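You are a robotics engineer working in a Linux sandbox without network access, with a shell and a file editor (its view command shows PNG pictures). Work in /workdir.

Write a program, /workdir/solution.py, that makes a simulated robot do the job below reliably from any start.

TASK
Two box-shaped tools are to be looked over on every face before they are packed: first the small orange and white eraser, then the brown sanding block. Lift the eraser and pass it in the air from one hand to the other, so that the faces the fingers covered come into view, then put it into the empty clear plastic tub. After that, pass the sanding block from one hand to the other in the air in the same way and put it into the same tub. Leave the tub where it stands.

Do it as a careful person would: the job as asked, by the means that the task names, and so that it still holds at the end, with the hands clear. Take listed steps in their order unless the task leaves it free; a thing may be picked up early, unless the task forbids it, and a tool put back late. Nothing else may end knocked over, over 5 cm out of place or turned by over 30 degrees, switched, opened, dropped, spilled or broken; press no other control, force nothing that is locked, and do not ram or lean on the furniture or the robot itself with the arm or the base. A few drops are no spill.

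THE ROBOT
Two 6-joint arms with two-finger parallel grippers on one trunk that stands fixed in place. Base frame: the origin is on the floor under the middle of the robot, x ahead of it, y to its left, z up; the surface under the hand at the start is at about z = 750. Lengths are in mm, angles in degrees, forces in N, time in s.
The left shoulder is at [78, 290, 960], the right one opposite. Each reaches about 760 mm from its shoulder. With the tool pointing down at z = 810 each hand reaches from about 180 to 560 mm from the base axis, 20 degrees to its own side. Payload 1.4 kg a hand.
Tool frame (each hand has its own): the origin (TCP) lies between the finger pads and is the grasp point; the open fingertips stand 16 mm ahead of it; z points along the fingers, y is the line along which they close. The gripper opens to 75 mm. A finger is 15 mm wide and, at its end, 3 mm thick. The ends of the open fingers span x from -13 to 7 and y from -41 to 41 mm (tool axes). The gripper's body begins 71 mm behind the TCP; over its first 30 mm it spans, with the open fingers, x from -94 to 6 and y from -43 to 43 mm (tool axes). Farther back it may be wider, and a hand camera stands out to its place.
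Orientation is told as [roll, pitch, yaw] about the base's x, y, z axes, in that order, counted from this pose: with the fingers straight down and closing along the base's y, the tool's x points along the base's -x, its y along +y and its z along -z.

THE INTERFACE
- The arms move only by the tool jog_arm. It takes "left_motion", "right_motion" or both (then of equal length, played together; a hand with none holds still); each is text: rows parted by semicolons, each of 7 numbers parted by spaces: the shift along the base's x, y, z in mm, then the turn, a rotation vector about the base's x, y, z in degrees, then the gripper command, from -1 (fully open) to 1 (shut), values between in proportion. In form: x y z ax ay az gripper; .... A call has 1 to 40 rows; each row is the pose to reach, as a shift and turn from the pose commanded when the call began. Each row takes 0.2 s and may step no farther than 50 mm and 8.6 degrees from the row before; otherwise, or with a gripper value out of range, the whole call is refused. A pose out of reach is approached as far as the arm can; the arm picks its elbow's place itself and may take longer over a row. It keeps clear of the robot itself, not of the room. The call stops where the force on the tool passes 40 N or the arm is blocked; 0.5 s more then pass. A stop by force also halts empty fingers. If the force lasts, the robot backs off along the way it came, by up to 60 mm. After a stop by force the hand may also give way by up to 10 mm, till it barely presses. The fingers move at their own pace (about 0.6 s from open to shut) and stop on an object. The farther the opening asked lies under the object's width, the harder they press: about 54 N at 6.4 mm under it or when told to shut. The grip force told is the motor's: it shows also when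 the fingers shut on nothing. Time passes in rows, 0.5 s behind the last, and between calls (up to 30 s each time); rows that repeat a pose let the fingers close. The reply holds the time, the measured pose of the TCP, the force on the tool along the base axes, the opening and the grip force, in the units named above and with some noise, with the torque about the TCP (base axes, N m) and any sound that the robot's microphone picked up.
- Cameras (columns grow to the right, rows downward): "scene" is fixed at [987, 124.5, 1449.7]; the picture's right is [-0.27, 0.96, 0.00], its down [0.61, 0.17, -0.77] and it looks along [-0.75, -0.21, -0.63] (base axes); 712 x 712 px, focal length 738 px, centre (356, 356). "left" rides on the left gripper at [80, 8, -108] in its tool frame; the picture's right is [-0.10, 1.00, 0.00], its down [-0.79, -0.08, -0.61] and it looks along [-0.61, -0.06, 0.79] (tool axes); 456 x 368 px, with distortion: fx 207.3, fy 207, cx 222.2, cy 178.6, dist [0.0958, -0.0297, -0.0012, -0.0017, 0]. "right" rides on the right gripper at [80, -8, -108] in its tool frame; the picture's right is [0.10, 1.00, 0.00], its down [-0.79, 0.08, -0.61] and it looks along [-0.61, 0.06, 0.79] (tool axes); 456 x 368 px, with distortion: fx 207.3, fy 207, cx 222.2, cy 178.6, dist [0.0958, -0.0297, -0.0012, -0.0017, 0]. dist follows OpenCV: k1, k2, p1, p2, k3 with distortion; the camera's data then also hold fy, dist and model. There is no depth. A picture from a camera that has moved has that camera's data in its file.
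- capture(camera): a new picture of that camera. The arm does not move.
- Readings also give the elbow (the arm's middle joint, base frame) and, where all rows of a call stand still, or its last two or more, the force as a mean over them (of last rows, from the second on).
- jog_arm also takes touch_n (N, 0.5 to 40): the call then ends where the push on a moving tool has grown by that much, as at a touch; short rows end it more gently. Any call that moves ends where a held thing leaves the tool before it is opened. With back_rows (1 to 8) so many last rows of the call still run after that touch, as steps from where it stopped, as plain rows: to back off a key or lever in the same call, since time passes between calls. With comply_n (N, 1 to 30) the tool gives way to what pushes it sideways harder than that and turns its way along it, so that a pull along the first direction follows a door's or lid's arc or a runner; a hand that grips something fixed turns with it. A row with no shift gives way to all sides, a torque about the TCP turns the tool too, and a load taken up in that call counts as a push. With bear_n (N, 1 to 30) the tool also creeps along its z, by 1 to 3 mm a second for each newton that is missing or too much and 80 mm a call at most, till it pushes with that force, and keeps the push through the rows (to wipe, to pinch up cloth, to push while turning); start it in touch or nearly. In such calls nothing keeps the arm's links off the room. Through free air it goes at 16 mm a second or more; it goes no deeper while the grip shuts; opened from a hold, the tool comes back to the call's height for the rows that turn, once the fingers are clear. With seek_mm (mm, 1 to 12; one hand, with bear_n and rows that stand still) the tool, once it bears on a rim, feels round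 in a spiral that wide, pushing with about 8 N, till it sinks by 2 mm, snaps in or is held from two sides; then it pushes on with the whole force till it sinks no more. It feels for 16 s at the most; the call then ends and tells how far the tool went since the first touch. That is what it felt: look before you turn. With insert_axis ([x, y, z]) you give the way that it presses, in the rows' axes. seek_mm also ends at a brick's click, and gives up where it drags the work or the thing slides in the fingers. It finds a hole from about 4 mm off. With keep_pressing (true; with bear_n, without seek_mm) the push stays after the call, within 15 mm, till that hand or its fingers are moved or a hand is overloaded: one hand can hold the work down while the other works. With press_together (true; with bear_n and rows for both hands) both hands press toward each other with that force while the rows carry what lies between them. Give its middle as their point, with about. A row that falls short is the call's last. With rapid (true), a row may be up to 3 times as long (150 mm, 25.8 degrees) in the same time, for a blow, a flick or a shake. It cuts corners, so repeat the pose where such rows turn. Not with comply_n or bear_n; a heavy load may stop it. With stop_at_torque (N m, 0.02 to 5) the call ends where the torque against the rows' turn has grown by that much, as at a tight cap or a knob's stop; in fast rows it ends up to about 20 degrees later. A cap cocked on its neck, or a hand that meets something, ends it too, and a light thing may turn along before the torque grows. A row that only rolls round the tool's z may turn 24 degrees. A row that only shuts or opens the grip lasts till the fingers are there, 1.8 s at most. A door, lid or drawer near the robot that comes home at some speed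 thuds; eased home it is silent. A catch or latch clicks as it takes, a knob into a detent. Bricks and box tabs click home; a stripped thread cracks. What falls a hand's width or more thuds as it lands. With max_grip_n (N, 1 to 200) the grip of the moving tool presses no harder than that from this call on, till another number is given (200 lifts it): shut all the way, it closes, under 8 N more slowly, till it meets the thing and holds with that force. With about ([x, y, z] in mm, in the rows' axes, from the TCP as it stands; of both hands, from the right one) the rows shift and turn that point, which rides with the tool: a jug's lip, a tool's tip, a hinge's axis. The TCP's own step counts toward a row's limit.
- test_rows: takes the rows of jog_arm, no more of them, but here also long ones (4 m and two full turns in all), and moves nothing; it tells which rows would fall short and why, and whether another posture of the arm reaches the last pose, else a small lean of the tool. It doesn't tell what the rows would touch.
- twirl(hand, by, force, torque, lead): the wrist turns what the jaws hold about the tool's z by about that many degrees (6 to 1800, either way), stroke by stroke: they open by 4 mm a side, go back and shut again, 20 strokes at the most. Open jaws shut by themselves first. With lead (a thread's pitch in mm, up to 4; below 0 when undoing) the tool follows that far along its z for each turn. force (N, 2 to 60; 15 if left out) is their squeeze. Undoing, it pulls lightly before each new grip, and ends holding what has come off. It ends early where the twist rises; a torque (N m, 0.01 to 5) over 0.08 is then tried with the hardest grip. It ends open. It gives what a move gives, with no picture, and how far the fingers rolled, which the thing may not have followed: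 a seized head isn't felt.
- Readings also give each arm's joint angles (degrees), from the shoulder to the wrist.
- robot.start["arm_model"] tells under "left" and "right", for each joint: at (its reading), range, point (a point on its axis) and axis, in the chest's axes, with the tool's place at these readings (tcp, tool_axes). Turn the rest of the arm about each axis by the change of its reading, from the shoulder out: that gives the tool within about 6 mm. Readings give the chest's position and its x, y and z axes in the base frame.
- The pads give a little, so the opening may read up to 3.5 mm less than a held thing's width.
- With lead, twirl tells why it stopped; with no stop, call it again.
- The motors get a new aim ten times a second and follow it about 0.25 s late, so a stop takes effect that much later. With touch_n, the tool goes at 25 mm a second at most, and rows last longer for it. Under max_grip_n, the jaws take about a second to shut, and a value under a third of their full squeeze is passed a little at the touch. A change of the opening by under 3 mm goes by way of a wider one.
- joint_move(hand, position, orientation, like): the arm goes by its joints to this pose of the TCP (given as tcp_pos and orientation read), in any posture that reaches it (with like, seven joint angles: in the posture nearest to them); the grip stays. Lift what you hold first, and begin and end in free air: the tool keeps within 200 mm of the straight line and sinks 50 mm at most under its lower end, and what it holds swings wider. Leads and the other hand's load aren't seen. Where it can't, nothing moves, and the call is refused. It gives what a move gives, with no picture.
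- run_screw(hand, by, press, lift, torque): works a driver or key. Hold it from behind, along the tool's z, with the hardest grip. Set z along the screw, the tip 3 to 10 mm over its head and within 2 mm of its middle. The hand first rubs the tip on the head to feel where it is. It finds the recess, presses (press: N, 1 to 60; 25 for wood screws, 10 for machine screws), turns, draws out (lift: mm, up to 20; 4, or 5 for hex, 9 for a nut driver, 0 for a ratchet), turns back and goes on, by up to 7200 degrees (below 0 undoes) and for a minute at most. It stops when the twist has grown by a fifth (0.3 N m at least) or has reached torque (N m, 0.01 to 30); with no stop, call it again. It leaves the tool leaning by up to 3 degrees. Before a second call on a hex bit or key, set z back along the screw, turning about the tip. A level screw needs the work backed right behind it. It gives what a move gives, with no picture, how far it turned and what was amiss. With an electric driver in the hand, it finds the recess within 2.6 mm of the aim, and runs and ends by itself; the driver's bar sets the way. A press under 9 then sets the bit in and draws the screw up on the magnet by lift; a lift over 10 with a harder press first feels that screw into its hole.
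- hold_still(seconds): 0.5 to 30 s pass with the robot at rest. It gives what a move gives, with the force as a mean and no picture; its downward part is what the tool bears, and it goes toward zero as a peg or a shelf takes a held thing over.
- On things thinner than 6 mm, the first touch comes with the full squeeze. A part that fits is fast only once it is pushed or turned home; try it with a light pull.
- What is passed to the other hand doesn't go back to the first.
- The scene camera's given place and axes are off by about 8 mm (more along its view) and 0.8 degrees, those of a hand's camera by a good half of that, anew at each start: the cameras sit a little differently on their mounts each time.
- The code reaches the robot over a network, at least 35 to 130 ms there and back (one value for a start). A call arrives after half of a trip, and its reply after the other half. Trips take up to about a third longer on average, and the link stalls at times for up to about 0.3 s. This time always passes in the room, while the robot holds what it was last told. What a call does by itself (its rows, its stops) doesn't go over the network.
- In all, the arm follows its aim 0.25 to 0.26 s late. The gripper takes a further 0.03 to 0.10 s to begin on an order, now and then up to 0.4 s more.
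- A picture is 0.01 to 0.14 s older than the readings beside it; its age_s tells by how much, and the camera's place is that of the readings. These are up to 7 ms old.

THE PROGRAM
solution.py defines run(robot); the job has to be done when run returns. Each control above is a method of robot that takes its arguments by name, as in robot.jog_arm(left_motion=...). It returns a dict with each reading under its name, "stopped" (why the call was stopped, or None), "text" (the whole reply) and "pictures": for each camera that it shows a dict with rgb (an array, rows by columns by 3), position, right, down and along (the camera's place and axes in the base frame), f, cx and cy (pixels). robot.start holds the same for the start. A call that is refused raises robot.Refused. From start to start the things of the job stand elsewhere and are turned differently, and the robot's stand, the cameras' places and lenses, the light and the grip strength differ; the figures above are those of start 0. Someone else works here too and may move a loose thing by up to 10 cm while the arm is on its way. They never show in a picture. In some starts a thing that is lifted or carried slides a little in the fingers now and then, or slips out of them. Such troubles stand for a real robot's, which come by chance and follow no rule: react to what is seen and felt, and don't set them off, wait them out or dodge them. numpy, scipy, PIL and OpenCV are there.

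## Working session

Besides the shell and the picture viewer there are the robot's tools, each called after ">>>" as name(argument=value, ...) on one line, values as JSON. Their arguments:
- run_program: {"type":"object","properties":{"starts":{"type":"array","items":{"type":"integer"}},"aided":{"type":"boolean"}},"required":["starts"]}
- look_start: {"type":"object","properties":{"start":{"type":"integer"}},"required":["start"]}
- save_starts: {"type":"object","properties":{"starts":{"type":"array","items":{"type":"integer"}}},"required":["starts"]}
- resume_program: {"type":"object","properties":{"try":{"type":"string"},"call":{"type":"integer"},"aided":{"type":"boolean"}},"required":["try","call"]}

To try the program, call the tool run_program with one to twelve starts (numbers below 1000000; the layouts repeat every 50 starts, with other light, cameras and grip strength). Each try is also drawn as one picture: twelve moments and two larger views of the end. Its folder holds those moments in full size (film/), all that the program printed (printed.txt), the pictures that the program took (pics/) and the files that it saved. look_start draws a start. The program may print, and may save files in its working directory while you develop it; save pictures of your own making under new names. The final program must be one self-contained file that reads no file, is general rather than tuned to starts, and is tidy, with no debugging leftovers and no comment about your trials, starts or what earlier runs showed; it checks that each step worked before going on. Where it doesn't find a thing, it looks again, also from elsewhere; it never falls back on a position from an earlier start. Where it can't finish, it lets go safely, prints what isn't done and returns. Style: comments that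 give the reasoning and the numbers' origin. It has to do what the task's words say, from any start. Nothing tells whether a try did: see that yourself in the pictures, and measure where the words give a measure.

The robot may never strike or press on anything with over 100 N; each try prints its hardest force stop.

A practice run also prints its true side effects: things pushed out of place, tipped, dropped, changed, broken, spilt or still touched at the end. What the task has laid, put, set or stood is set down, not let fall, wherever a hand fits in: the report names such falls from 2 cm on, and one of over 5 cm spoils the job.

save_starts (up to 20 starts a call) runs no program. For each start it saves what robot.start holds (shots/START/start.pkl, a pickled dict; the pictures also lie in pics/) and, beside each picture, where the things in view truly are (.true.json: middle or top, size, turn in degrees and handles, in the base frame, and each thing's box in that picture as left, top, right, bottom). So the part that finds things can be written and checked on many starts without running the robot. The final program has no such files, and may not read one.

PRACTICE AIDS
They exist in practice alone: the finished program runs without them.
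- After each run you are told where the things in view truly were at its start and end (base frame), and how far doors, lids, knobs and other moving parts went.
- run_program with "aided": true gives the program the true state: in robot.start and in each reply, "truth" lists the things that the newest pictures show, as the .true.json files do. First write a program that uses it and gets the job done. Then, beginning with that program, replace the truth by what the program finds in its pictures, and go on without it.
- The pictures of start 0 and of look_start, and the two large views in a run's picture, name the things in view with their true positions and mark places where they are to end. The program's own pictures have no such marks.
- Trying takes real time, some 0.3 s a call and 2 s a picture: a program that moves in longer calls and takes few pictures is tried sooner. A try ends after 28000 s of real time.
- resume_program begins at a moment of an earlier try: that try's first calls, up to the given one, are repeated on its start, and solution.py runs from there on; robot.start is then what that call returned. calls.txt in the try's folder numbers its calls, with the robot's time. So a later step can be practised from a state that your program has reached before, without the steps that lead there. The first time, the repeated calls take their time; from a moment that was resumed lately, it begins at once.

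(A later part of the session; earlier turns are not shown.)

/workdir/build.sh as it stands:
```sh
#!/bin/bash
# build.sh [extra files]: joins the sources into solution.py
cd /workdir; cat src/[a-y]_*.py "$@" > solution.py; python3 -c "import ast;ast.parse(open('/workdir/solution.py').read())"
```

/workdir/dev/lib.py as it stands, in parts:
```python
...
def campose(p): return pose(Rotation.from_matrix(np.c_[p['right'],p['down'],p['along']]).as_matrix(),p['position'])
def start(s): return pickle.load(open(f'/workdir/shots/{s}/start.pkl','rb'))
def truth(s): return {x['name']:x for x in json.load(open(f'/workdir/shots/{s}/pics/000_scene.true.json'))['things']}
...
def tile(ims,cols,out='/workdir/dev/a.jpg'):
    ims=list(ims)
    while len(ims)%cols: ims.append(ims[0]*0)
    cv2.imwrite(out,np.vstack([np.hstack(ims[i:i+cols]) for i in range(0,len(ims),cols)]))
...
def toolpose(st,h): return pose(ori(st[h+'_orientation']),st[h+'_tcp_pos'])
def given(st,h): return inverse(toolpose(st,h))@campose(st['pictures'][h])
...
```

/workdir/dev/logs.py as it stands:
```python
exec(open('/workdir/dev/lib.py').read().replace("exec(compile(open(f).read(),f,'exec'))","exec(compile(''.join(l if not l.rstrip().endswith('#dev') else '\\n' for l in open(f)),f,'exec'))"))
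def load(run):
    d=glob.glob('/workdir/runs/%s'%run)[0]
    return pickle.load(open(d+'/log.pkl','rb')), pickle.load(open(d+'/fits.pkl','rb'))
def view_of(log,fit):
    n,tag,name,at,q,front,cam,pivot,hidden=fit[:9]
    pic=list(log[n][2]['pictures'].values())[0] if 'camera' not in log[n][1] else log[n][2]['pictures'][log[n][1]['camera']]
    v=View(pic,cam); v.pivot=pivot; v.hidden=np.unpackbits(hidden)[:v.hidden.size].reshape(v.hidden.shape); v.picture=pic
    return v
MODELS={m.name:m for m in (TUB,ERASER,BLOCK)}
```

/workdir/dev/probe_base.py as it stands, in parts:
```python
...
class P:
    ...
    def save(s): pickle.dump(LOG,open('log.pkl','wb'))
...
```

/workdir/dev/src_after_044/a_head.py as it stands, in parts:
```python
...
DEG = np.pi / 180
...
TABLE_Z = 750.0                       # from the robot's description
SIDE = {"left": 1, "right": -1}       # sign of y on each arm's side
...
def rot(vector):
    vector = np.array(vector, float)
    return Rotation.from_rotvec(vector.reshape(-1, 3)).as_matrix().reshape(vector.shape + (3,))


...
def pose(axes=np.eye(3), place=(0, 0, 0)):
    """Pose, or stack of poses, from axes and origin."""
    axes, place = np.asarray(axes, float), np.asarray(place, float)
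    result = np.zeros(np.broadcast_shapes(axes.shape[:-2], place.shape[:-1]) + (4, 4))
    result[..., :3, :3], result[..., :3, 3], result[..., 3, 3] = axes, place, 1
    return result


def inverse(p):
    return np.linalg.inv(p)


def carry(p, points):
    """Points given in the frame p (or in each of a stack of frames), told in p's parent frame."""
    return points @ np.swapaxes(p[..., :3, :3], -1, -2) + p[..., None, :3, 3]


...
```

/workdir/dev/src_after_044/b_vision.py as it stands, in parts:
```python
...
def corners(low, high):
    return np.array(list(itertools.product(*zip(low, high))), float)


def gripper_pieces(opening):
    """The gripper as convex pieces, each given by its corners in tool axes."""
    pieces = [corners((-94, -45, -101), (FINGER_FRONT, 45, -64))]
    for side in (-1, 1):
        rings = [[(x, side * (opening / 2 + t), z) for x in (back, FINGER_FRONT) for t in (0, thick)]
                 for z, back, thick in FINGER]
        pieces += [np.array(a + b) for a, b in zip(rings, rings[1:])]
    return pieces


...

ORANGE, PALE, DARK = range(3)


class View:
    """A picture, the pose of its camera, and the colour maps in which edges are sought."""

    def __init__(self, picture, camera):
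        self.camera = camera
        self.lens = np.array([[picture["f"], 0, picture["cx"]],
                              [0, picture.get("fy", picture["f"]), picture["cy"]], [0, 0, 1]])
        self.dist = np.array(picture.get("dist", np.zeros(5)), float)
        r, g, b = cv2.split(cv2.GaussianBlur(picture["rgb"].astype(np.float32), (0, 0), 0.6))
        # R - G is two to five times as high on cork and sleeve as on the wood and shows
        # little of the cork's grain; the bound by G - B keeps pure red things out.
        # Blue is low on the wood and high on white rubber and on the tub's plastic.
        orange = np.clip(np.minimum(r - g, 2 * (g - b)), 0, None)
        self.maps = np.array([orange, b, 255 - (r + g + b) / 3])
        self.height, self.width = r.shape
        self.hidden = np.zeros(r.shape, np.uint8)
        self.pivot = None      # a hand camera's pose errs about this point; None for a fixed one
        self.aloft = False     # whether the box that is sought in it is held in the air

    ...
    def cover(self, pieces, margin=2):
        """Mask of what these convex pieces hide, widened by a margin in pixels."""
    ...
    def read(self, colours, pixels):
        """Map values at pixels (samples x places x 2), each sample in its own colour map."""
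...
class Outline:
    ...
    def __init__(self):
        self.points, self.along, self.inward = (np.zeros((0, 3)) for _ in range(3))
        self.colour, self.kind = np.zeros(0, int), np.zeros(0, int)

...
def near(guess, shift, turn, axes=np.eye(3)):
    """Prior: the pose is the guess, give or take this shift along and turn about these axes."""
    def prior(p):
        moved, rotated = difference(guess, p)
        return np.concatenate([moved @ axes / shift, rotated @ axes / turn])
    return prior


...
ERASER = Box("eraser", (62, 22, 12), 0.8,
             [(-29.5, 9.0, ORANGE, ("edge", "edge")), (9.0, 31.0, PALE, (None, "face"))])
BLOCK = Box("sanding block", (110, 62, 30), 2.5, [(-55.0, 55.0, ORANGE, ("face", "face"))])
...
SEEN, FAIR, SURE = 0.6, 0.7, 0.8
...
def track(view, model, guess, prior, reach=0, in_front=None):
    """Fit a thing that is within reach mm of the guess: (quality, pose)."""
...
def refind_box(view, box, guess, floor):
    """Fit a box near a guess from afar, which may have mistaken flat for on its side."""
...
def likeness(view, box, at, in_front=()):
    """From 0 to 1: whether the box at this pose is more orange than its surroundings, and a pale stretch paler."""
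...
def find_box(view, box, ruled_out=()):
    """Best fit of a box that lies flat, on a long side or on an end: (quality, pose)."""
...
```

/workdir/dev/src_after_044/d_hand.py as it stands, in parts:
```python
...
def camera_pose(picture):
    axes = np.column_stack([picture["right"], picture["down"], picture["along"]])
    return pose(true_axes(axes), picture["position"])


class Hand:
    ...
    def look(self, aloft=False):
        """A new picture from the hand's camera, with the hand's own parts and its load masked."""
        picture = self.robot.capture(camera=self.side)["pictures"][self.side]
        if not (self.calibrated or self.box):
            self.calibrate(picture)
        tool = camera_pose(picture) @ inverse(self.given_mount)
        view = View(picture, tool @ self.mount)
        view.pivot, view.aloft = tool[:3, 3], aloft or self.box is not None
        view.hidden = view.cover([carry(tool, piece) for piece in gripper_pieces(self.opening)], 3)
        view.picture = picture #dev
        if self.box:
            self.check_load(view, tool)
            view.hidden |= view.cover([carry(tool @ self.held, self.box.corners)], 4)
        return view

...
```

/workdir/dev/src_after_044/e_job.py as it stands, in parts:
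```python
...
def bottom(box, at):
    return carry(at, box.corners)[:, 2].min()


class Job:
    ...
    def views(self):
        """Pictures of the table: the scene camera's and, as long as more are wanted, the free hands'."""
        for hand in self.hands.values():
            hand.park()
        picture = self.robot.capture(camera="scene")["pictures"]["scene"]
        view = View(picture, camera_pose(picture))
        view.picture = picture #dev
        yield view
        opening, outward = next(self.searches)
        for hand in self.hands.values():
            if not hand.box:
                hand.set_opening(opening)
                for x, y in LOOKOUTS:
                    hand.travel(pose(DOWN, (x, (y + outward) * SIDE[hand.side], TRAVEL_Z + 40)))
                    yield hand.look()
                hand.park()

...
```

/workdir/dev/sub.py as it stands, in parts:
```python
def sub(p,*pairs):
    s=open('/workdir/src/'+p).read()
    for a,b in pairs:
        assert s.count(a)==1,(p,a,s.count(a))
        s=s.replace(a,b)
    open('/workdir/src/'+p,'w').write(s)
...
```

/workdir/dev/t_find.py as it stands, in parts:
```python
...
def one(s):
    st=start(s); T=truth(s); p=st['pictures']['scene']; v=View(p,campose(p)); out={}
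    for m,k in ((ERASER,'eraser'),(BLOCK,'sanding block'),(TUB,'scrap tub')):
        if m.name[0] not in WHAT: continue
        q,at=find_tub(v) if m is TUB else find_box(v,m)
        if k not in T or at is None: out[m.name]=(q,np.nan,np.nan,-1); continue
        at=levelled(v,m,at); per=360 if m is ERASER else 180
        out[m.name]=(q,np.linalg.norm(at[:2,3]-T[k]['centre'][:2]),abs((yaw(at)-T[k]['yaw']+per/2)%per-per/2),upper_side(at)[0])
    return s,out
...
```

```bash
cd /workdir; cat > dev/t_cast5.py <<'E'
exec(open('/workdir/dev/logs.py').read())
import os
np.set_printoptions(precision=2,suppress=True,linewidth=200)
R=[];ims=[]
for s in sorted(int(x) for x in os.listdir('/workdir/shots')):
    st=start(s); T=truth(s); p=st['pictures']['scene']; v=View(p,campose(p)); rgb=p['rgb'].astype(float)
    ch=lambda m: np.median(rgb[m]/(rgb[m][:,1:2]+1e-3),0)[[0,2]]
    tab=v.cover([corners((300,-400,750),(540,400,750))],0)>0
    g=v.cover([carry(toolpose(st,h),q) for h in SIDE for q in gripper_pieces(75)[:1]],0)>0
    q,at=find_box(v,BLOCK) if s in(71,122,174,101,111,265) else (None,None)
    if q is not None: print(s,'block q %.2f'%q,'eraser q %.2f'%find_box(v,ERASER)[0],'table',ch(tab),'grip',ch(g))
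    b=np.ones(2)*np.nan
    if 'sanding block' in T:
        at=pose(rot(T['sanding block']['yaw']*DEG*Z),T['sanding block']['centre'])
        m=cv2.erode(v.cover([carry(at,BLOCK.corners)],0),np.ones((21,21)))>0
        if m.sum()>20: b=ch(m)
    R.append(np.r_[ch(tab),ch(g),ch(np.ones_like(tab)),b])
    if s in(71,122):
        im=p['rgb'][...,::-1].copy()
        for m in(tab,g): cv2.drawContours(im,cv2.findContours(m.astype(np.uint8),cv2.RETR_LIST,cv2.CHAIN_APPROX_NONE)[0],-1,(0,255,0),1)
        ims.append(im)
R=np.array(R); pc=[0,2,10,25,50,75,90,98,100]
for i,n in enumerate(['table','grip','all','block']): print(n,np.nanpercentile(R[:,2*i],pc),np.nanpercentile(R[:,2*i+1],pc))
for i,n in enumerate(['table','grip','all']): print('block/'+n,np.nanpercentile(R[:,6]/R[:,2*i],pc),np.nanpercentile(R[:,7]/R[:,2*i+1],pc))
tile(ims,2)
E
python3 dev/t_cast5.py
```

```text
71 block q 0.44 eraser q 0.85 table [0.87 0.84] grip [0.86 1.1 ]
101 block q 0.96 eraser q 1.00 table [1.12 0.69] grip [0.93 1.02]
111 block q 0.98 eraser q 0.97 table [1.27 0.67] grip [1.19 0.87]
122 block q 1.00 eraser q 0.85 table [1.38 0.61] grip [1.3  0.87]
174 block q 0.92 eraser q 0.95 table [1.07 0.7 ] grip [0.91 1.04]
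265 block q 0.97 eraser q 0.93 table [1.34 0.61] grip [1.35 0.8 ]
table [0.87 1.07 1.12 1.14 1.17 1.21 1.23 1.28 1.38] [0.6  0.62 0.64 0.66 0.68 0.7  0.71 0.81 0.94]
grip [0.86 0.93 1.   1.04 1.09 1.14 1.19 1.27 1.35] [0.8  0.82 0.86 0.88 0.91 0.95 0.97 1.03 1.1 ]
all [0.83 1.02 1.07 1.11 1.14 1.17 1.2  1.25 1.31] [0.7  0.73 0.78 0.81 0.85 0.88 0.92 0.94 1.05]
block [1.08 1.27 1.36 1.39 1.42 1.46 1.51 1.6  1.71] [0.56 0.57 0.59 0.6  0.62 0.64 0.66 0.69 0.79]
block/table [1.05 1.12 1.15 1.19 1.22 1.24 1.27 1.33 1.48] [0.7  0.85 0.88 0.9  0.92 0.94 0.96 0.98 1.18]
block/grip [1.15 1.18 1.21 1.25 1.31 1.36 1.4  1.47 1.67] [0.62 0.64 0.66 0.67 0.68 0.7  0.71 0.73 0.85]
block/all [1.11 1.13 1.18 1.22 1.25 1.29 1.32 1.42 1.58] [0.66 0.67 0.7  0.71 0.73 0.76 0.8  0.83 0.91]
```

View /workdir/dev/a.jpg

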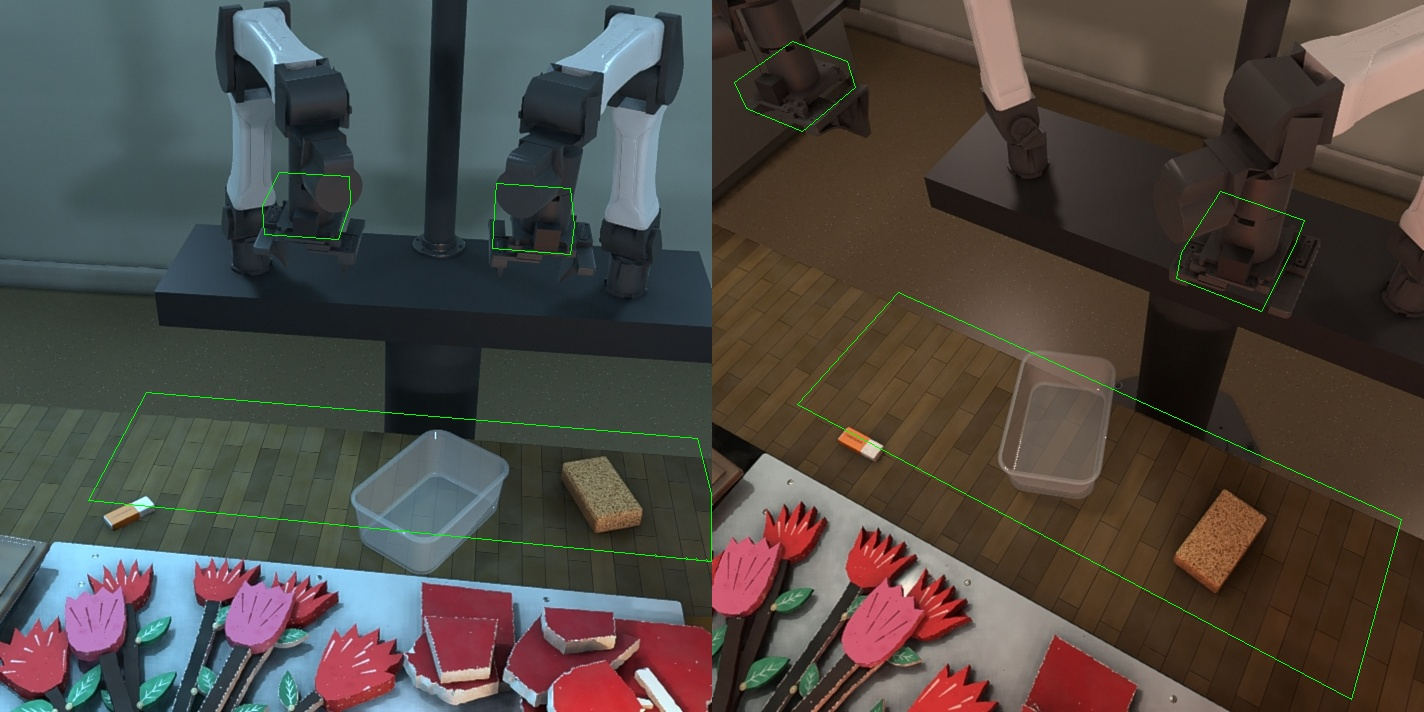

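```bash
cd /workdir; ls runs/*/fits.pkl | sed 's/runs.//; s/_.*//' | uniq -c | tail -14 | tr '\n' ' '; cat > dev/t_cast6.py <<'E'
import os; os.environ['OMP_NUM_THREADS']=os.environ['OPENBLAS_NUM_THREADS']='1'
exec(open('/workdir/dev/logs.py').read())
cv2.setNumThreads(1)
from multiprocessing import Pool
VAR={'none':((0,0),(9,9)),'full':((1.04,.93),(1.04,.93)),'excess':((1.0,.88),(1.12,.98)),'warm':((1.1,.9),(1.1,.9)),'cool':((.98,.97),(.98,.97))}
def one(run):
    out=[]
    log,fits=load(run); st=log[0][2]
    for f in fits:
        if f[1] not in('watch','hover','pass') or f[2]=='tub' or len(f)<10 or f[9] is None: continue
        n=f[0]; side=log[n][1].get('camera')
        if side is None: continue
        v0=view_of(log,f); pic=v0.picture; rgb=pic['rgb'].astype(float); box=MODELS[f[2]]
        tool=campose(pic)@inverse(given(st,side))
        g=v0.cover([carry(tool,gripper_pieces(0)[0])],0)>0
        c=np.median(rgb[g]/(rgb[g][:,1:2]+1e-3),0)[[0,2]]
        res={}
        for k,(lo,hi) in VAR.items():
            gain=np.clip(c,lo,hi)/c
            if k!='none' and (gain==1).all(): res[k]=res['none']; continue
            v=View({**pic,'rgb':rgb*(gain[0],1,gain[1])},v0.camera); v.hidden,v.pivot=v0.hidden,v0.pivot; v.aloft=f[5] is not None
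            if f[1]=='watch':
                if not isinstance(f[9],tuple): res=None; break
                q,at=track(v,box,f[9][0],near(pose(f[9][1],f[9][0][:3,3]),5,2*DEG),8,f[5])
            elif f[1]=='hover': q,at=refind_box(v,box,f[9],bottom(box,f[9]))
            else:
                s=f[3] if f[4]>SEEN else f[9]
                q,at=track(v,box,s,near(s,20,5*DEG),8 if f[4]>SEEN else 30,f[5]); q*=likeness(v,box,at,f[5])
            res[k]=(q,np.linalg.norm(at[:3,3]-f[3][:3,3]))
        if res: out.append((run,n,f[1],f[2],f[5] is not None,f[4],c,res))
    return out
runs=[r.split('/')[-2] for a in sys.argv[1:] for r in sorted(glob.glob('/workdir/runs/%s/fits.pkl'%a))]
R=sum(Pool(2).map(one,runs,1),[])
pickle.dump(R,open('/workdir/dev/cast6.pkl','wb'))
E
time timeout 560 python3 dev/t_cast6.py '047*' '044*' '043*' '042*'
```

```text
     12 025      12 026      12 027       6 035      12 036      12 037       1 038       6 039       1 040       1 041       1 042       1 043      12 044       1 047 
real	7m2.377s
user	13m23.504s
sys	0m1.264s
```

```bash
cd /workdir; cat > dev/t_cast7.py <<'E'
import pickle,numpy as np
np.set_printoptions(precision=2,suppress=True,linewidth=200)
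R=pickle.load(open('/workdir/dev/cast6.pkl','rb')); K=list(R[0][7])
print(K)
for name in ('eraser','sanding block'):
  for air in (False,True):
    S=[r for r in R if r[3]==name and r[4]==air and r[5]>0.6 and not r[0].startswith('047')]
    print(name,'air' if air else 'table',len(S))
    for k in K:
        q=np.array([r[7][k][0] for r in S]); d=np.array([r[7][k][1] for r in S])
        print('   %-7s mean %.3f'%(k,q.mean()),np.percentile(q,[0,5,25,50]),'<.6:',(q<.6).sum(),'moved',np.percentile(d,[50,90,100]))
for r in R:
    if r[0].startswith('047') and (r[6][0]<.9) or r[5]<=.6: print(r[:5],'%.2f'%r[5],r[6],np.array([r[7][k][0] for k in K]))
E
python3 dev/t_cast7.py
```

```text
['none', 'full', 'excess', 'warm', 'cool']
eraser table 81
   none    mean 0.986 [0.82 0.95 0.99 1.  ] <.6: 0 moved [0. 0. 0.]
   full    mean 0.990 [0.85 0.93 1.   1.  ] <.6: 0 moved [ 0.16  1.86 12.2 ]
   excess  mean 0.988 [0.81 0.94 1.   1.  ] <.6: 0 moved [ 0.01  0.6  12.04]
   warm    mean 0.986 [0.8  0.93 0.99 1.  ] <.6: 0 moved [ 0.25  0.98 12.07]
   cool    mean 0.986 [0.85 0.89 0.99 1.  ] <.6: 0 moved [ 0.19  2.05 12.32]
eraser air 61
   none    mean 0.951 [0.67 0.78 0.92 0.99] <.6: 0 moved [0.   2.89 9.09]
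   full    mean 0.954 [0.68 0.78 0.93 1.  ] <.6: 0 moved [0.36 2.9  9.59]
   excess  mean 0.952 [0.67 0.78 0.93 0.99] <.6: 0 moved [0.19 2.89 9.09]
   warm    mean 0.949 [0.67 0.78 0.91 0.99] <.6: 0 moved [ 0.49  2.98 13.37]
   cool    mean 0.954 [0.68 0.78 0.93 1.  ] <.6: 0 moved [0.64 3.26 9.3 ]
sanding block table 87
   none    mean 0.946 [0.76 0.82 0.92 0.96] <.6: 0 moved [0. 0. 0.]
   full    mean 0.939 [0.8  0.81 0.9  0.96] <.6: 0 moved [0.05 0.46 2.47]
   excess  mean 0.945 [0.76 0.82 0.92 0.96] <.6: 0 moved [0.   0.   0.48]
   warm    mean 0.960 [0.8  0.83 0.94 0.98] <.6: 0 moved [0.08 0.44 1.67]
   cool    mean 0.889 [0.72 0.77 0.83 0.89] <.6: 0 moved [ 0.71  2.15 12.01]
sanding block air 55
   none    mean 0.935 [0.76 0.79 0.87 0.99] <.6: 0 moved [0.   0.15 1.34]
   full    mean 0.927 [0.71 0.78 0.86 0.98] <.6: 0 moved [0.26 0.6  4.21]
   excess  mean 0.934 [0.73 0.79 0.89 0.98] <.6: 0 moved [0.09 0.42 1.4 ]
   warm    mean 0.922 [0.71 0.77 0.85 0.97] <.6: 0 moved [0.37 1.33 4.38]
   cool    mean 0.938 [0.76 0.79 0.89 0.98] <.6: 0 moved [0.25 1.07 3.01]
('047_start46', 6, 'hover', 'eraser', False) 0.85 [0.74 1.12] [0.85 0.99 1.   0.97 1.  ]
('047_start46', 9, 'watch', 'eraser', False) 0.83 [0.73 1.12] [0.83 1.   1.   1.   1.  ]
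('047_start46', 11, 'watch', 'eraser', False) 0.83 [0.73 1.13] [0.83 1.   1.   1.   1.  ]
('047_start46', 14, 'watch', 'eraser', False) 0.83 [0.73 1.13] [0.83 1.   1.   0.96 1.  ]
('047_start46', 18, 'watch', 'eraser', False) 0.81 [0.74 1.13] [0.81 0.93 0.93 0.93 0.93]
('047_start46', 21, 'watch', 'eraser', False) 0.83 [0.73 1.13] [0.83 1.   1.   1.   1.  ]
('047_start46', 33, 'hover', 'eraser', False) 0.92 [0.73 1.1 ] [0.92 0.93 0.92 0.92 0.93]
('047_start46', 36, 'watch', 'eraser', False) 0.90 [0.74 1.11] [0.9  0.94 0.94 0.93 0.94]
('047_start46', 38, 'watch', 'eraser', False) 0.89 [0.73 1.12] [0.89 0.91 0.94 0.89 0.95]
('047_start46', 40, 'watch', 'eraser', False) 0.93 [0.73 1.12] [0.93 0.96 0.98 0.95 0.99]
('047_start46', 42, 'watch', 'eraser', False) 0.94 [0.74 1.11] [0.94 0.97 0.99 0.95 1.  ]
('047_start46', 44, 'watch', 'eraser', False) 0.92 [0.74 1.11] [0.92 0.96 0.97 0.93 0.98]
('047_start46', 47, 'watch', 'eraser', False) 0.90 [0.72 1.12] [0.9  0.95 0.95 0.95 0.94]
('047_start46', 60, 'hover', 'eraser', False) 0.93 [0.71 1.13] [0.93 0.93 0.93 0.93 0.93]
('047_start46', 64, 'watch', 'eraser', False) 0.89 [0.71 1.13] [0.89 0.93 0.93 0.93 0.93]
('047_start46', 66, 'watch', 'eraser', False) 0.97 [0.71 1.13] [0.97 0.84 0.81 0.84 0.81]
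('047_start46', 70, 'watch', 'eraser', False) 0.94 [0.72 1.12] [0.94 0.85 0.86 0.86 0.86]
('047_start46', 72, 'watch', 'eraser', False) 0.90 [0.72 1.12] [0.9  0.84 0.85 0.84 0.85]
('047_start46', 138, 'pass', 'sanding block', True) 0.02 [0.72 1.13] [0.02 1.   1.   1.   1.  ]
('047_start46', 140, 'pass', 'sanding block', True) 0.00 [0.71 1.13] [0.   0.99 1.   0.99 1.  ]
('047_start46', 149, 'pass', 'sanding block', True) 0.03 [0.71 1.13] [0.02 1.   1.   1.   1.  ]
('047_start46', 151, 'pass', 'sanding block', True) 0.04 [0.71 1.13] [0.03 1.   1.   1.   1.  ]
('047_start46', 181, 'pass', 'sanding block', True) 0.00 [0.72 1.13] [0. 1. 1. 1. 1.]
('047_start46', 183, 'pass', 'sanding block', True) 0.00 [0.71 1.13] [0. 1. 1. 1. 1.]
('047_start46', 195, 'pass', 'sanding block', True) 0.08 [0.72 1.13] [0.06 0.99 1.   0.99 0.99]
('047_start46', 197, 'pass', 'sanding block', True) 0.08 [0.72 1.13] [0.03 1.   1.   1.   1.  ]
('044_start208', 35, 'watch', 'eraser', True) 0.55 [1.08 0.9 ] [0.55 0.57 0.55 0.53 0.68]
('044_start209', 70, 'watch', 'sanding block', False) 0.11 [1.1 0.9] [0.11 0.11 0.11 0.1  0.14]
('044_start215', 18, 'watch', 'eraser', False) 0.15 [1.14 0.86] [0.15 0.15 0.15 0.15 0.17]
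('044_start216', 66, 'watch', 'sanding block', False) 0.07 [1. 1.] [0.07 0.12 0.07 0.12 0.11]
('044_start218', 9, 'watch', 'eraser', False) 0.21 [0.92 1.05] [0.21 0.14 0.14 0.14 0.15]
('044_start219', 13, 'watch', 'eraser', False) 0.19 [1. 1.] [0.19 0.19 0.19 0.2  0.19]
('044_start222', 85, 'watch', 'sanding block', False) 0.09 [1.12 0.91] [0.09 0.09 0.09 0.09 0.1 ]
('044_start227', 64, 'watch', 'sanding block', False) 0.09 [1.05 0.89] [0.09 0.09 0.09 0.09 0.1 ]
('044_start237', 101, 'watch', 'sanding block', False) 0.31 [1.04 0.92] [0.31 0.3  0.31 0.3  0.31]
```

```bash
cd /workdir; cat dev/sub.py; cat > dev/ed.py <<'E'
exec(open('/workdir/dev/sub.py').read())
sub('b_vision.py',
('''ORANGE, PALE, DARK = range(3)

''','''ORANGE, PALE, DARK = range(3)
# Red, green and blue, relative to green, that gripper and table usually have in pictures.
GRIPPER_GREY, WOOD = (1.06, 1, 0.93), (1.17, 1, 0.68)
TABLE_PATCH = corners((380, -400, TABLE_Z), (540, 400, TABLE_Z))      # well within the table's edges

'''),
('''    def __init__(self, picture, camera):
        self.camera = camera
''','''    def __init__(self, picture, camera, patch=None, usual=None):
        """patch holds the corners of something in the picture whose usual colour is known."""
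        self.camera = camera
'''),
('''        r, g, b = cv2.split(cv2.GaussianBlur(picture["rgb"].astype(np.float32), (0, 0), 0.6))
''','''        rgb = cv2.GaussianBlur(picture["rgb"].astype(np.float32), (0, 0), 0.6)
        self.height, self.width = rgb.shape[:2]
        self.hidden = np.zeros(rgb.shape[:2], np.uint8)
        if patch is not None:
            # A camera's colour cast can take all the orange out of the cork, so it is undone,
            # but for the 4 % that may as well come from the light on the patch.
            sample = rgb[self.cover([patch], 0) > 0] + 1
            cast = np.median(sample / sample[:, 1:2], 0) / usual
            rgb *= np.clip(cast, 0.96, 1.04) / cast
        r, g, b = cv2.split(rgb)
'''),
('''        self.height, self.width = r.shape
        self.hidden = np.zeros(r.shape, np.uint8)
''',''))
sub('d_hand.py',
('''        view = View(picture, tool @ self.mount)
''','''        pieces = [carry(tool, piece) for piece in gripper_pieces(self.opening)]
        view = View(picture, tool @ self.mount, pieces[0], GRIPPER_GREY)
'''),
('''view.cover([carry(tool, piece) for piece in gripper_pieces(self.opening)], 3)''','view.cover(pieces, 3)'))
sub('e_job.py',('View(picture, camera_pose(picture))','View(picture, camera_pose(picture), TABLE_PATCH, WOOD)'))
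sub('a_head.py',('''"""The gripper as convex pieces, each given by its corners in tool axes."""''','''"""The gripper as convex pieces, its body first, each given by its corners in tool axes."""'''))
E
python3 dev/ed.py; diff -r src dev/src_after_044; sed -i 's/v=View(p,campose(p)); out={}/v=View(p,campose(p),TABLE_PATCH,WOOD) if sys.argv[2]!="raw" else View(p,campose(p)); out={}/' dev/t_find.py; grep -n 255 src/*.py;  grep -n 265 src/*.py
```

```text
def sub(p,*pairs):
    s=open('/workdir/src/'+p).read()
    for a,b in pairs:
        assert s.count(a)==1,(p,a,s.count(a))
        s=s.replace(a,b)
    open('/workdir/src/'+p,'w').write(s)
def between(p,a,b,new):
    s=open('/workdir/src/'+p).read()
    assert s.count(a)==1,(p,a,s.count(a))
    i=s.index(a); j=s.index(b,i)
    open('/workdir/src/'+p,'w').write(s[:i]+new+s[j:])
diff -r src/b_vision.py dev/src_after_044/b_vision.py
58,60d57
< # Red, green and blue, relative to green, that gripper and table usually have in pictures.
< GRIPPER_GREY, WOOD = (1.06, 1, 0.93), (1.17, 1, 0.68)
< TABLE_PATCH = corners((380, -400, TABLE_Z), (540, 400, TABLE_Z))      # well within the table's edges
66,67c63
<     def __init__(self, picture, camera, patch=None, usual=None):
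<         """patch holds the corners of something in the picture whose usual colour is known."""
---
>     def __init__(self, picture, camera):
72,81c68
<         rgb = cv2.GaussianBlur(picture["rgb"].astype(np.float32), (0, 0), 0.6)
<         self.height, self.width = rgb.shape[:2]
<         self.hidden = np.zeros(rgb.shape[:2], np.uint8)
<         if patch is not None:
<             # A camera's colour cast can take all the orange out of the cork, so it is undone,
<             # but for the 4 % that may as well come from the light on the patch.
<             sample = rgb[self.cover([patch], 0) > 0] + 1
<             cast = np.median(sample / sample[:, 1:2], 0) / usual
<             rgb *= np.clip(cast, 0.96, 1.04) / cast
<         r, g, b = cv2.split(rgb)
---
>         r, g, b = cv2.split(cv2.GaussianBlur(picture["rgb"].astype(np.float32), (0, 0), 0.6))
86a74,75
>         self.height, self.width = r.shape
>         self.hidden = np.zeros(r.shape, np.uint8)
diff -r src/d_hand.py dev/src_after_044/d_hand.py
188,189c188
<         pieces = [carry(tool, piece) for piece in gripper_pieces(self.opening)]
<         view = View(picture, tool @ self.mount, pieces[0], GRIPPER_GREY)
---
>         view = View(picture, tool @ self.mount)
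191c190
<         view.hidden = view.cover(pieces, 3)
---
>         view.hidden = view.cover([carry(tool, piece) for piece in gripper_pieces(self.opening)], 3)
diff -r src/e_job.py dev/src_after_044/e_job.py
62c62
<         view = View(picture, camera_pose(picture), TABLE_PATCH, WOOD)
---
>         view = View(picture, camera_pose(picture))
src/b_vision.py:86:        self.maps = np.array([orange, b, 255 - (r + g + b) / 3])
src/b_vision.py:548:    logs = (np.log(265 - v.maps[DARK]) for v in (view, before))Traceback (most recent call last):
  File "/workdir/dev/ed.py", line 39, in <module>
    sub('a_head.py',('''"""The gripper as convex pieces, each given by its corners in tool axes."""''','''"""The gripper as convex pieces, its body first, each given by its corners in tool axes."""'''))
    ~~~^^^^^^^^^^^^^^^^^^^^^^^^^^^^^^^^^^^^^^^^^^^^^^^^^^^^^^^^^^^^^^^^^^^^^^^^^^^^^^^^^^^^^^^^^^^^^^^^^^^^^^^^^^^^^^^^^^^^^^^^^^^^^^^^^^^^^^^^^^^^^^^^^^^^^^^^^^^^^^^^^^^^^^^^^^^^^^^^^^^^^^^^^^^^^^^^^^^
  File "<string>", line 4, in sub
AssertionError: ('a_head.py', '"""The gripper as convex pieces, each given by its corners in tool axes."""', 0)
```

```bash
cd /workdir; cat > dev/t_cam.py <<'E'
exec(open('/workdir/dev/lib.py').read())
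from PIL import Image
import os
np.set_printoptions(precision=2,suppress=True,linewidth=200)
seen={}
for d in glob.glob('/workdir/shots/*')+glob.glob('/workdir/runs/*_start*'):
    s=int(d.split('/')[-1].split('start')[-1])
    if s in seen: continue
    if not all(os.path.exists(d+'/pics/000_%s.png'%c) for c in ('left','right','scene')): continue
    r={}
    for c in ('left','right','scene'):
        rgb=np.array(Image.open(d+'/pics/000_%s.png'%c).convert('RGB')).astype(np.float32); g=rgb.mean(2)
        noise=np.median(np.abs(g-cv2.GaussianBlur(g,(0,0),1.5)))*1.48
        cn=rgb[...,0]-rgb[...,1]; cnoise=np.median(np.abs(cn-cv2.GaussianBlur(cn,(0,0),1.5)))*1.48
        gr=lambda a: np.hypot(cv2.Sobel(a,-1,1,0),cv2.Sobel(a,-1,0,1))
        a,b=gr(g),gr(cv2.GaussianBlur(g,(0,0),2)); m=b>np.percentile(b,99)
        r[c]=(g.mean(),(rgb.max(2)>250).mean()*100,noise,cnoise,np.percentile(a[m],90)/np.percentile(b[m],90),d)
    seen[s]=r
pc=[0,1,5,25,50,75,95,99,100]
for cs in (('left','right'),('scene',)):
    K=[(s,c) for s in seen for c in cs]
    for i,nm in enumerate(('mean','clipped%','noise','cnoise','sharp')):
        a=np.array([seen[s][c][i] for s,c in K]); o=np.argsort(a)
        print(cs[0],nm,np.percentile(a,pc),'low',[K[j] for j in o[:3]],'high',[K[j] for j in o[-3:]])
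pickle.dump(seen,open('/workdir/dev/cams.pkl','wb'))
E
python3 dev/t_cam.py
```

```text
left mean [38.68 47.   51.31 55.75 59.39 63.59 70.21 74.22 84.22] low [(160, 'right'), (154, 'left'), (279, 'right')] high [(300, 'left'), (310, 'right'), (116, 'right')]
left clipped% [0.   0.   0.   0.   0.03 0.21 0.57 0.91 1.78] low [(106, 'left'), (40, 'right'), (231, 'left')] high [(225, 'left'), (310, 'right'), (116, 'right')]
left noise [1.04 1.1  1.16 1.26 1.34 1.42 1.56 1.64 1.93] low [(261, 'right'), (271, 'left'), (58, 'left')] high [(310, 'right'), (45, 'left'), (300, 'left')]
left cnoise [0.6  0.62 0.63 0.64 0.66 0.67 0.69 0.71 0.74] low [(160, 'right'), (154, 'left'), (261, 'right')] high [(268, 'right'), (300, 'left'), (45, 'left')]
left sharp [1.73 1.79 1.89 2.13 2.3  2.51 2.75 2.86 2.92] low [(66, 'right'), (237, 'right'), (165, 'right')] high [(133, 'right'), (238, 'left'), (58, 'right')]
scene mean [47.19 52.19 56.08 61.98 67.48 72.29 80.68 87.25 90.56] low [(114, 'scene'), (288, 'scene'), (201, 'scene')] high [(211, 'scene'), (13, 'scene'), (283, 'scene')]
scene clipped% [0.   0.   0.   0.02 0.06 0.12 0.53 1.68 2.63] low [(338, 'scene'), (288, 'scene'), (201, 'scene')] high [(41, 'scene'), (259, 'scene'), (273, 'scene')]
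scene noise [0.86 0.89 0.96 1.03 1.08 1.15 1.26 1.39 1.42] low [(135, 'scene'), (169, 'scene'), (207, 'scene')] high [(271, 'scene'), (262, 'scene'), (37, 'scene')]
scene cnoise [0.59 0.6  0.61 0.63 0.64 0.66 0.68 0.7  0.72] low [(135, 'scene'), (207, 'scene'), (105, 'scene')] high [(271, 'scene'), (111, 'scene'), (229, 'scene')]
scene sharp [2.19 2.25 2.39 2.63 2.8  3.03 3.24 3.27 3.33] low [(338, 'scene'), (8, 'scene'), (35, 'scene')] high [(311, 'scene'), (223, 'scene'), (29, 'scene')]
```

```bash
cd /workdir; cat > dev/ed.py <<'E'
exec(open('/workdir/dev/sub.py').read())
sub('b_vision.py',('''"""The gripper as convex pieces, each given by its corners in tool axes."""''','''"""The gripper as convex pieces, its body first, each given by its corners in tool axes."""'''))
E
python3 dev/ed.py; time timeout 570 python3 dev/t_find.py est bal
```

```text
real	9m30.009s
user	0m0.447s
sys	0m0.073s
```

```bash
cd /workdir; pkill -f t_find; (python3 dev/t_find.py es bal > dev/o1.txt 2>&1; echo done >> dev/o1.txt) & sleep 1; ./build.sh dev/spy.py
```

```text
(no output)
```

>>> run_program(starts=[46,71,121,122,310,215,20,22], aided=true)

```text
start 46: the program ran to its end; ended at 220 s after 120 calls; force stops 0; side effects: none; picture: runs/049_start46/film.png
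truly, at the start (base frame, mm): eraser middle [501.0, -220.0, 756.0], turned 2.0 degrees; scrap tub middle [352.0, -51.0, 785.0], turned 95.0 degrees; sanding block middle [503.0, 185.0, 765.0], turned 95.0 degrees
truly, at the end (base frame, mm): eraser middle [320.0, -30.0, 765.0], turned 94.0 degrees; scrap tub middle [352.0, -51.0, 785.0], turned 95.0 degrees; sanding block middle [363.0, -56.0, 785.0], turned 94.0 degrees; wooden box lid middle [700.0, -526.0, 819.0], turned to -0.0 degrees (shut 0.0, open 100.0)
truly, parts that move: wooden box lid turns from 0 (shut) to 100 (open) degrees: -0 at the start, -0 to -0 on the way, -0 at the end
Done: the eraser was passed from hand to hand and is in the tub.
Done: the sanding block was passed from hand to hand and is in the tub.

start 71: the program ran to its end; ended at 296 s after 151 calls; force stops 0; side effects: none; picture: runs/049_start71/film.png
truly, at the start (base frame, mm): eraser middle [552.0, -356.0, 756.0], turned 137.0 degrees; scrap tub middle [513.0, 29.0, 785.0], turned -32.0 degrees; sanding block middle [446.0, 247.0, 765.0], turned -159.0 degrees
truly, at the end (base frame, mm): eraser middle [482.0, 18.0, 765.0], turned -36.0 degrees; scrap tub middle [513.0, 29.0, 785.0], turned -32.0 degrees; sanding block middle [513.0, 40.0, 785.0], turned 151.0 degrees
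truly, parts that move: wooden box lid turns from 0 (shut) to 100 (open) degrees: -0 at the start, -0 to -0 on the way, -0 at the end
The right hand was stopped: stopped in row 8 (right hand): the held thing left the tool; the commanded pose is now the measured one.
The sanding block is not where the left hand last saw it.
Done: the eraser was passed from hand to hand and is in the tub.
Done: the sanding block was passed from hand to hand and is in the tub.

start 121: the program ran to its end; ended at 218 s after 127 calls; force stops 0; side effects: none; picture: runs/049_start121/film.png
truly, at the start (base frame, mm): eraser middle [552.0, -356.0, 756.0], turned 136.0 degrees; scrap tub middle [513.0, 29.0, 785.0], turned -32.0 degrees; sanding block middle [446.0, 247.0, 765.0], turned -159.0 degrees
truly, at the end (base frame, mm): eraser middle [481.0, 19.0, 765.0], turned -36.0 degrees; scrap tub middle [513.0, 29.0, 785.0], turned -32.0 degrees; sanding block middle [516.0, 34.0, 785.0], turned 154.0 degrees; pot of red poster paint middle [400.0, 660.0, 771.0], turned 90.0 degrees
truly, parts that move: wooden box lid turns from 0 (shut) to 100 (open) degrees: -0 at the start, -0 to -0 on the way, -0 at the end
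Done: the eraser was passed from hand to hand and is in the tub.
Done: the sanding block was passed from hand to hand and is in the tub.

start 122: the program ran to its end; ended at 201 s after 116 calls; force stops 0; side effects: none; picture: runs/049_start122/film.png
truly, at the start (base frame, mm): eraser middle [561.0, -278.0, 756.0], turned 90.0 degrees; scrap tub middle [423.0, -45.0, 785.0], turned 19.0 degrees; sanding block middle [461.0, 200.0, 765.0], turned 169.0 degrees
truly, at the end (base frame, mm): eraser middle [393.0, -79.0, 765.0], turned 19.0 degrees; scrap tub middle [423.0, -45.0, 785.0], turned 19.0 degrees; sanding block middle [426.0, -34.0, 785.0], turned 7.0 degrees
truly, parts that move: wooden box lid turns from 0 (shut) to 100 (open) degrees: -0 at the start, -0 to -0 on the way, -0 at the end
The eraser has shifted in the left hand.
Done: the eraser was passed from hand to hand and is in the tub.
Done: the sanding block was passed from hand to hand and is in the tub.

start 310: the program ran to its end; ended at 235 s after 136 calls; force stops 0; side effects: none; picture: runs/049_start310/film.png
truly, at the start (base frame, mm): eraser middle [460.0, -233.0, 756.0], turned -178.0 degrees; scrap tub middle [547.0, -27.0, 785.0], turned -110.0 degrees; sanding block middle [523.0, 321.0, 765.0], turned -12.0 degrees
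truly, at the end (base frame, mm): eraser middle [558.0, -64.0, 765.0], turned 69.0 degrees; scrap tub middle [547.0, -27.0, 785.0], turned -110.0 degrees; sanding block middle [530.0, -29.0, 785.0], turned -126.0 degrees
truly, parts that move: wooden box lid turns from 0 (shut) to 100 (open) degrees: -0 at the start, -0 to -0 on the way, -0 at the end
The eraser has shifted in the left hand.
The sanding block has shifted in the right hand.
Done: the eraser was passed from hand to hand and is in the tub.
Done: the sanding block was passed from hand to hand and is in the tub.

start 215: the program ran to its end; ended at 214 s after 123 calls; force stops 0; side effects: none; picture: runs/049_start215/film.png
truly, at the start (base frame, mm): eraser middle [487.0, -257.0, 756.0], turned -140.0 degrees; scrap tub middle [367.0, 34.0, 785.0], turned -28.0 degrees; sanding block middle [447.0, 302.0, 765.0], turned 159.0 degrees; foam offcut middle [679.0, 251.0, 819.0], turned 96.0 degrees; foam offcut middle [678.0, 133.0, 789.0], turned 3.0 degrees
truly, at the end (base frame, mm): scrap tub middle [369.0, 37.0, 785.0], turned -28.0 degrees; sanding block middle [369.0, 46.0, 785.0], turned -30.0 degrees; wooden box lid middle [700.0, -526.0, 819.0], turned to -0.0 degrees (shut 0.0, open 100.0)
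truly, parts that move: wooden box lid turns from 0 (shut) to 100 (open) degrees: -0 at the start, -0 to -0 on the way, -0 at the end
The sanding block has shifted in the right hand.
Done: the eraser was passed from hand to hand and is in the tub.
Done: the sanding block was passed from hand to hand and is in the tub.

start 20: the program ran to its end; ended at 240 s after 132 calls; force stops 0; side effects: none; picture: runs/049_start20/film.png
truly, at the start (base frame, mm): eraser middle [424.0, -310.0, 756.0], turned 165.0 degrees; scrap tub middle [514.0, -98.0, 785.0], turned 36.0 degrees; sanding block middle [482.0, 195.0, 765.0], turned 29.0 degrees
truly, at the end (base frame, mm): eraser middle [505.0, -144.0, 765.0], turned 39.0 degrees; scrap tub middle [514.0, -98.0, 785.0], turned 36.0 degrees; sanding block middle [518.0, -89.0, 785.0], turned -159.0 degrees
truly, parts that move: wooden box lid turns from 0 (shut) to 100 (open) degrees: -0 at the start, -0 to -0 on the way, -0 at the end
The eraser is not where the right hand last saw it.
Done: the eraser was passed from hand to hand and is in the tub.
Done: the sanding block was passed from hand to hand and is in the tub.

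start 22: the program ran to its end; ended at 197 s after 120 calls; force stops 0; side effects: none; picture: runs/049_start22/film.png
truly, at the start (base frame, mm): eraser middle [561.0, -278.0, 756.0], turned 90.0 degrees; scrap tub middle [423.0, -45.0, 785.0], turned 19.0 degrees; sanding block middle [461.0, 200.0, 765.0], turned 169.0 degrees
truly, at the end (base frame, mm): eraser middle [398.0, -85.0, 765.0], turned 19.0 degrees; scrap tub middle [423.0, -45.0, 785.0], turned 19.0 degrees; sanding block middle [427.0, -35.0, 785.0], turned 9.0 degrees
truly, parts that move: wooden box lid turns from 0 (shut) to 100 (open) degrees: -0 at the start, -0 to -0 on the way, -0 at the end
Done: the eraser was passed from hand to hand and is in the tub.
Done: the sanding block was passed from hand to hand and is in the tub.
```

```bash
cd /workdir; cp dev/solution_046.py solution.py; cat dev/o1.txt; grep -v '    go\|travel off' runs/049_start215/notes.txt | cut -c1-180 | tail -28; ls runs/046_start45/pics | tail -8; ls runs/049_start215/*.jpg | tail -8
```

```text
[71]   steer [-0.5 -0.1 -1.3] [-0.1 -0.4 -0.3]
[72] closed left 61.30 [27.  -0.   4.5]
[73] lift [0. 0. 0.] 47.64 47.64
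[75] passing 50.84 16.01 27.86 [ 15.4 -13.6  33.5  -0.1  -0.2  -0.3] pitch 1.85 [18.  -0.   9.8]
[80] pass 120.00 1.00 [ 9.1 -0.7 -9.2] [ 3.8  1.9 -4.2]
[82] pass 75.00 1.00 [-2.7  0.8  2.3] [ 6.   2.9 -1.5]
[84] watch sanding block 1.00 [ 2.  -0.4 -2.8] [-1.5 -2.1 -4.1]
[84]   steer [-2.6  2.  -2.9] [-1.2 -1.7 -4.2]
[88] watch sanding block 1.00 [-2.1 -1.2  1.7] [0.1 1.8 3.4]
[88]   steer [ 0.4 -1.3  0.6] [0.1 1.5 3.7]
[90] watch sanding block 1.00 [ 0.8 -1.1 -1.8] [-0.  -0.  -0.8]
[90]   steer [ 0.  -0.9 -2. ] [ 0.4  0.8 -1. ]
[92] watch sanding block 0.95 [-1.6  2.2  0.2] [ 0.1  0.1 -0. ]
[92]   steer [-1.4  2.2 -1.5] [-0.2  0.  -0.1]
[95] closed right 29.00 [19.7 -0.   8.7]
[100] placing 7.51 22.24 13.77 [  1.9 -13.8] [-0.2 -8.  -1.7  3.1] 0.93 floor 4.00
[103] load right 0.83 [20.8  0.  16.6] [ 0.  -2.9 -0. ] op 29.00
[103] TROUBLE the sanding block has shifted in the right hand
[105] placing 6.38 19.92 19.97 [ -3.7 -12.7] [179.7  18.2  -3.5  -5.5] 0.99 floor 4.00
[109] tub 0.96 [21.  21.5  7.3] [ 1.2 -0.9 -3.7] shown 0.67
[109] placing 7.57 18.94 19.34 [ -3.  -12.5] [180.  -13.   -3.3  -6.4] 1.00 floor 4.00
[113] watch tub 0.98 [-6.6  7.  -3. ] [-0.1  1.4  0.6]
[113]   steer [-2.6  8.2 -1.9] [0.1 1.2 0.7]
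[115] watch tub 0.98 [-2.3  1.2 -0.6] [-0.1 -0.1  0.1]
[115]   steer [-2.6  0.6 -1.9] [-0.3  0.4  0.2]
[117] watch tub 0.98 [-1.  -1.3  0.3] [-0.3  0.1  0. ]
[117]   steer [-0.7  1.2  0.3] [-0.3  0.1  0.2]
[121] after 0.98 1.00 [ 3.7 -9.1 34.5] [ -3.  -12.5  39.5] 1
143_right.json
143_right.png
145_right.json
145_right.png
148_right.json
148_right.png
156_right.json
156_right.png
runs/049_start215/v048_109_tub.jpg
runs/049_start215/v049_113_same.jpg
runs/049_start215/v050_113_watch.jpg
runs/049_start215/v051_115_same.jpg
runs/049_start215/v052_115_watch.jpg
runs/049_start215/v053_117_same.jpg
runs/049_start215/v054_117_watch.jpg
runs/049_start215/v055_121_after.jpg
```

```bash
cd /workdir; python3 -c "
from PIL import Image
import glob
fs=['runs/046_start45/pics/156_right.png','runs/049_start215/v055_121_after.jpg','runs/049_start215/v054_117_watch.jpg']
im=Image.new('RGB',(684*3,552))
for i,f in enumerate(fs): im.paste(Image.open(f).convert('RGB').resize((684,552),Image.BICUBIC),(i*684,0))
im.save('dev/a.jpg',quality=88)"; ps aux | grep t_find | head -3
```

```text
(no output)
```

View /workdir/dev/a.jpg

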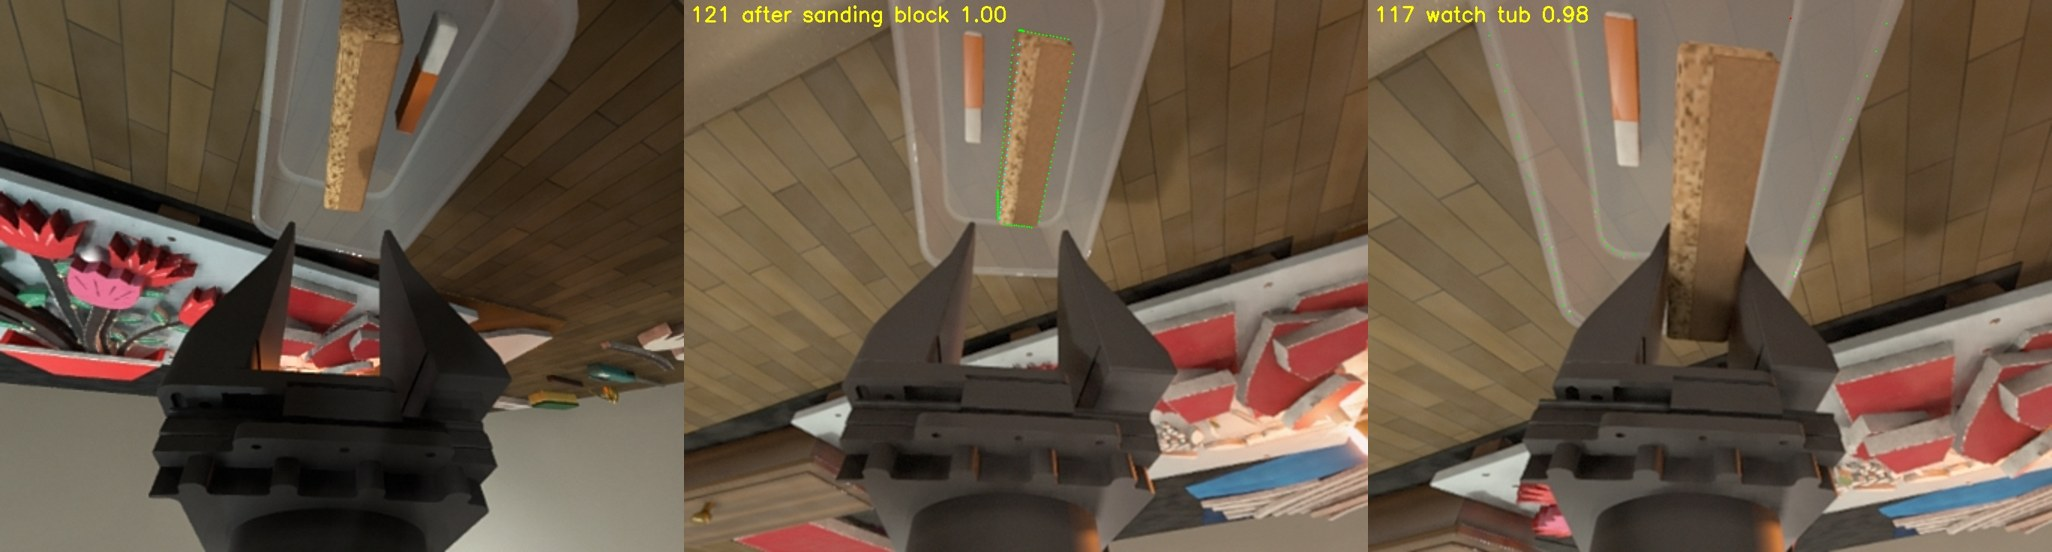

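```bash
cd /workdir; for i in $(seq 110); do grep -q done dev/o1.txt && break; sleep 5; done; cat dev/o1.txt; python3 - <<'E'
import pickle,numpy as np
new=dict(pickle.load(open('/workdir/dev/find_bal.pkl','rb')))
for f in ('new','bt'):
    old=dict(pickle.load(open('/workdir/dev/find_%s.pkl'%f,'rb')))
    for name in ('eraser','sanding block'):
        S=[s for s in old if name in old[s] and s in new]
        if S:
            a=np.array([old[s][name][0] for s in S]); b=np.array([new[s][name][0] for s in S])
            print(f,name,len(S),a.mean().round(3),b.mean().round(3),[(s,round(x,2),round(y,2)) for s,x,y in zip(S,a,b) if abs(x-y)>0.1])
E
```

```text
eraser n 170 right&sure 162 right&fair 2 below fair 3 wrong&>fair 3
    28 q 0.54 off 208 yaw 95 up 2
    216 q 0.80 off 22 yaw 1 up 2
    253 q 1.00 off 9 yaw 2 up 1
    256 q 0.80 off 9 yaw 2 up 2
    273 q 0.66 off 249 yaw 63 up 2
    306 q 0.95 off 4 yaw 0 up 1
    328 q 0.49 off 12 yaw 3 up 2
    339 q 0.96 off 10 yaw 1 up 1
sanding block n 170 right&sure 169 right&fair 1 below fair 0 wrong&>fair 0
    239 q 0.77 off 36 yaw 0 up 2
done
new eraser 160 0.964 0.966 [(273, np.float64(0.48), np.float64(0.66))]
bt sanding block 160 0.976 0.977 []
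```

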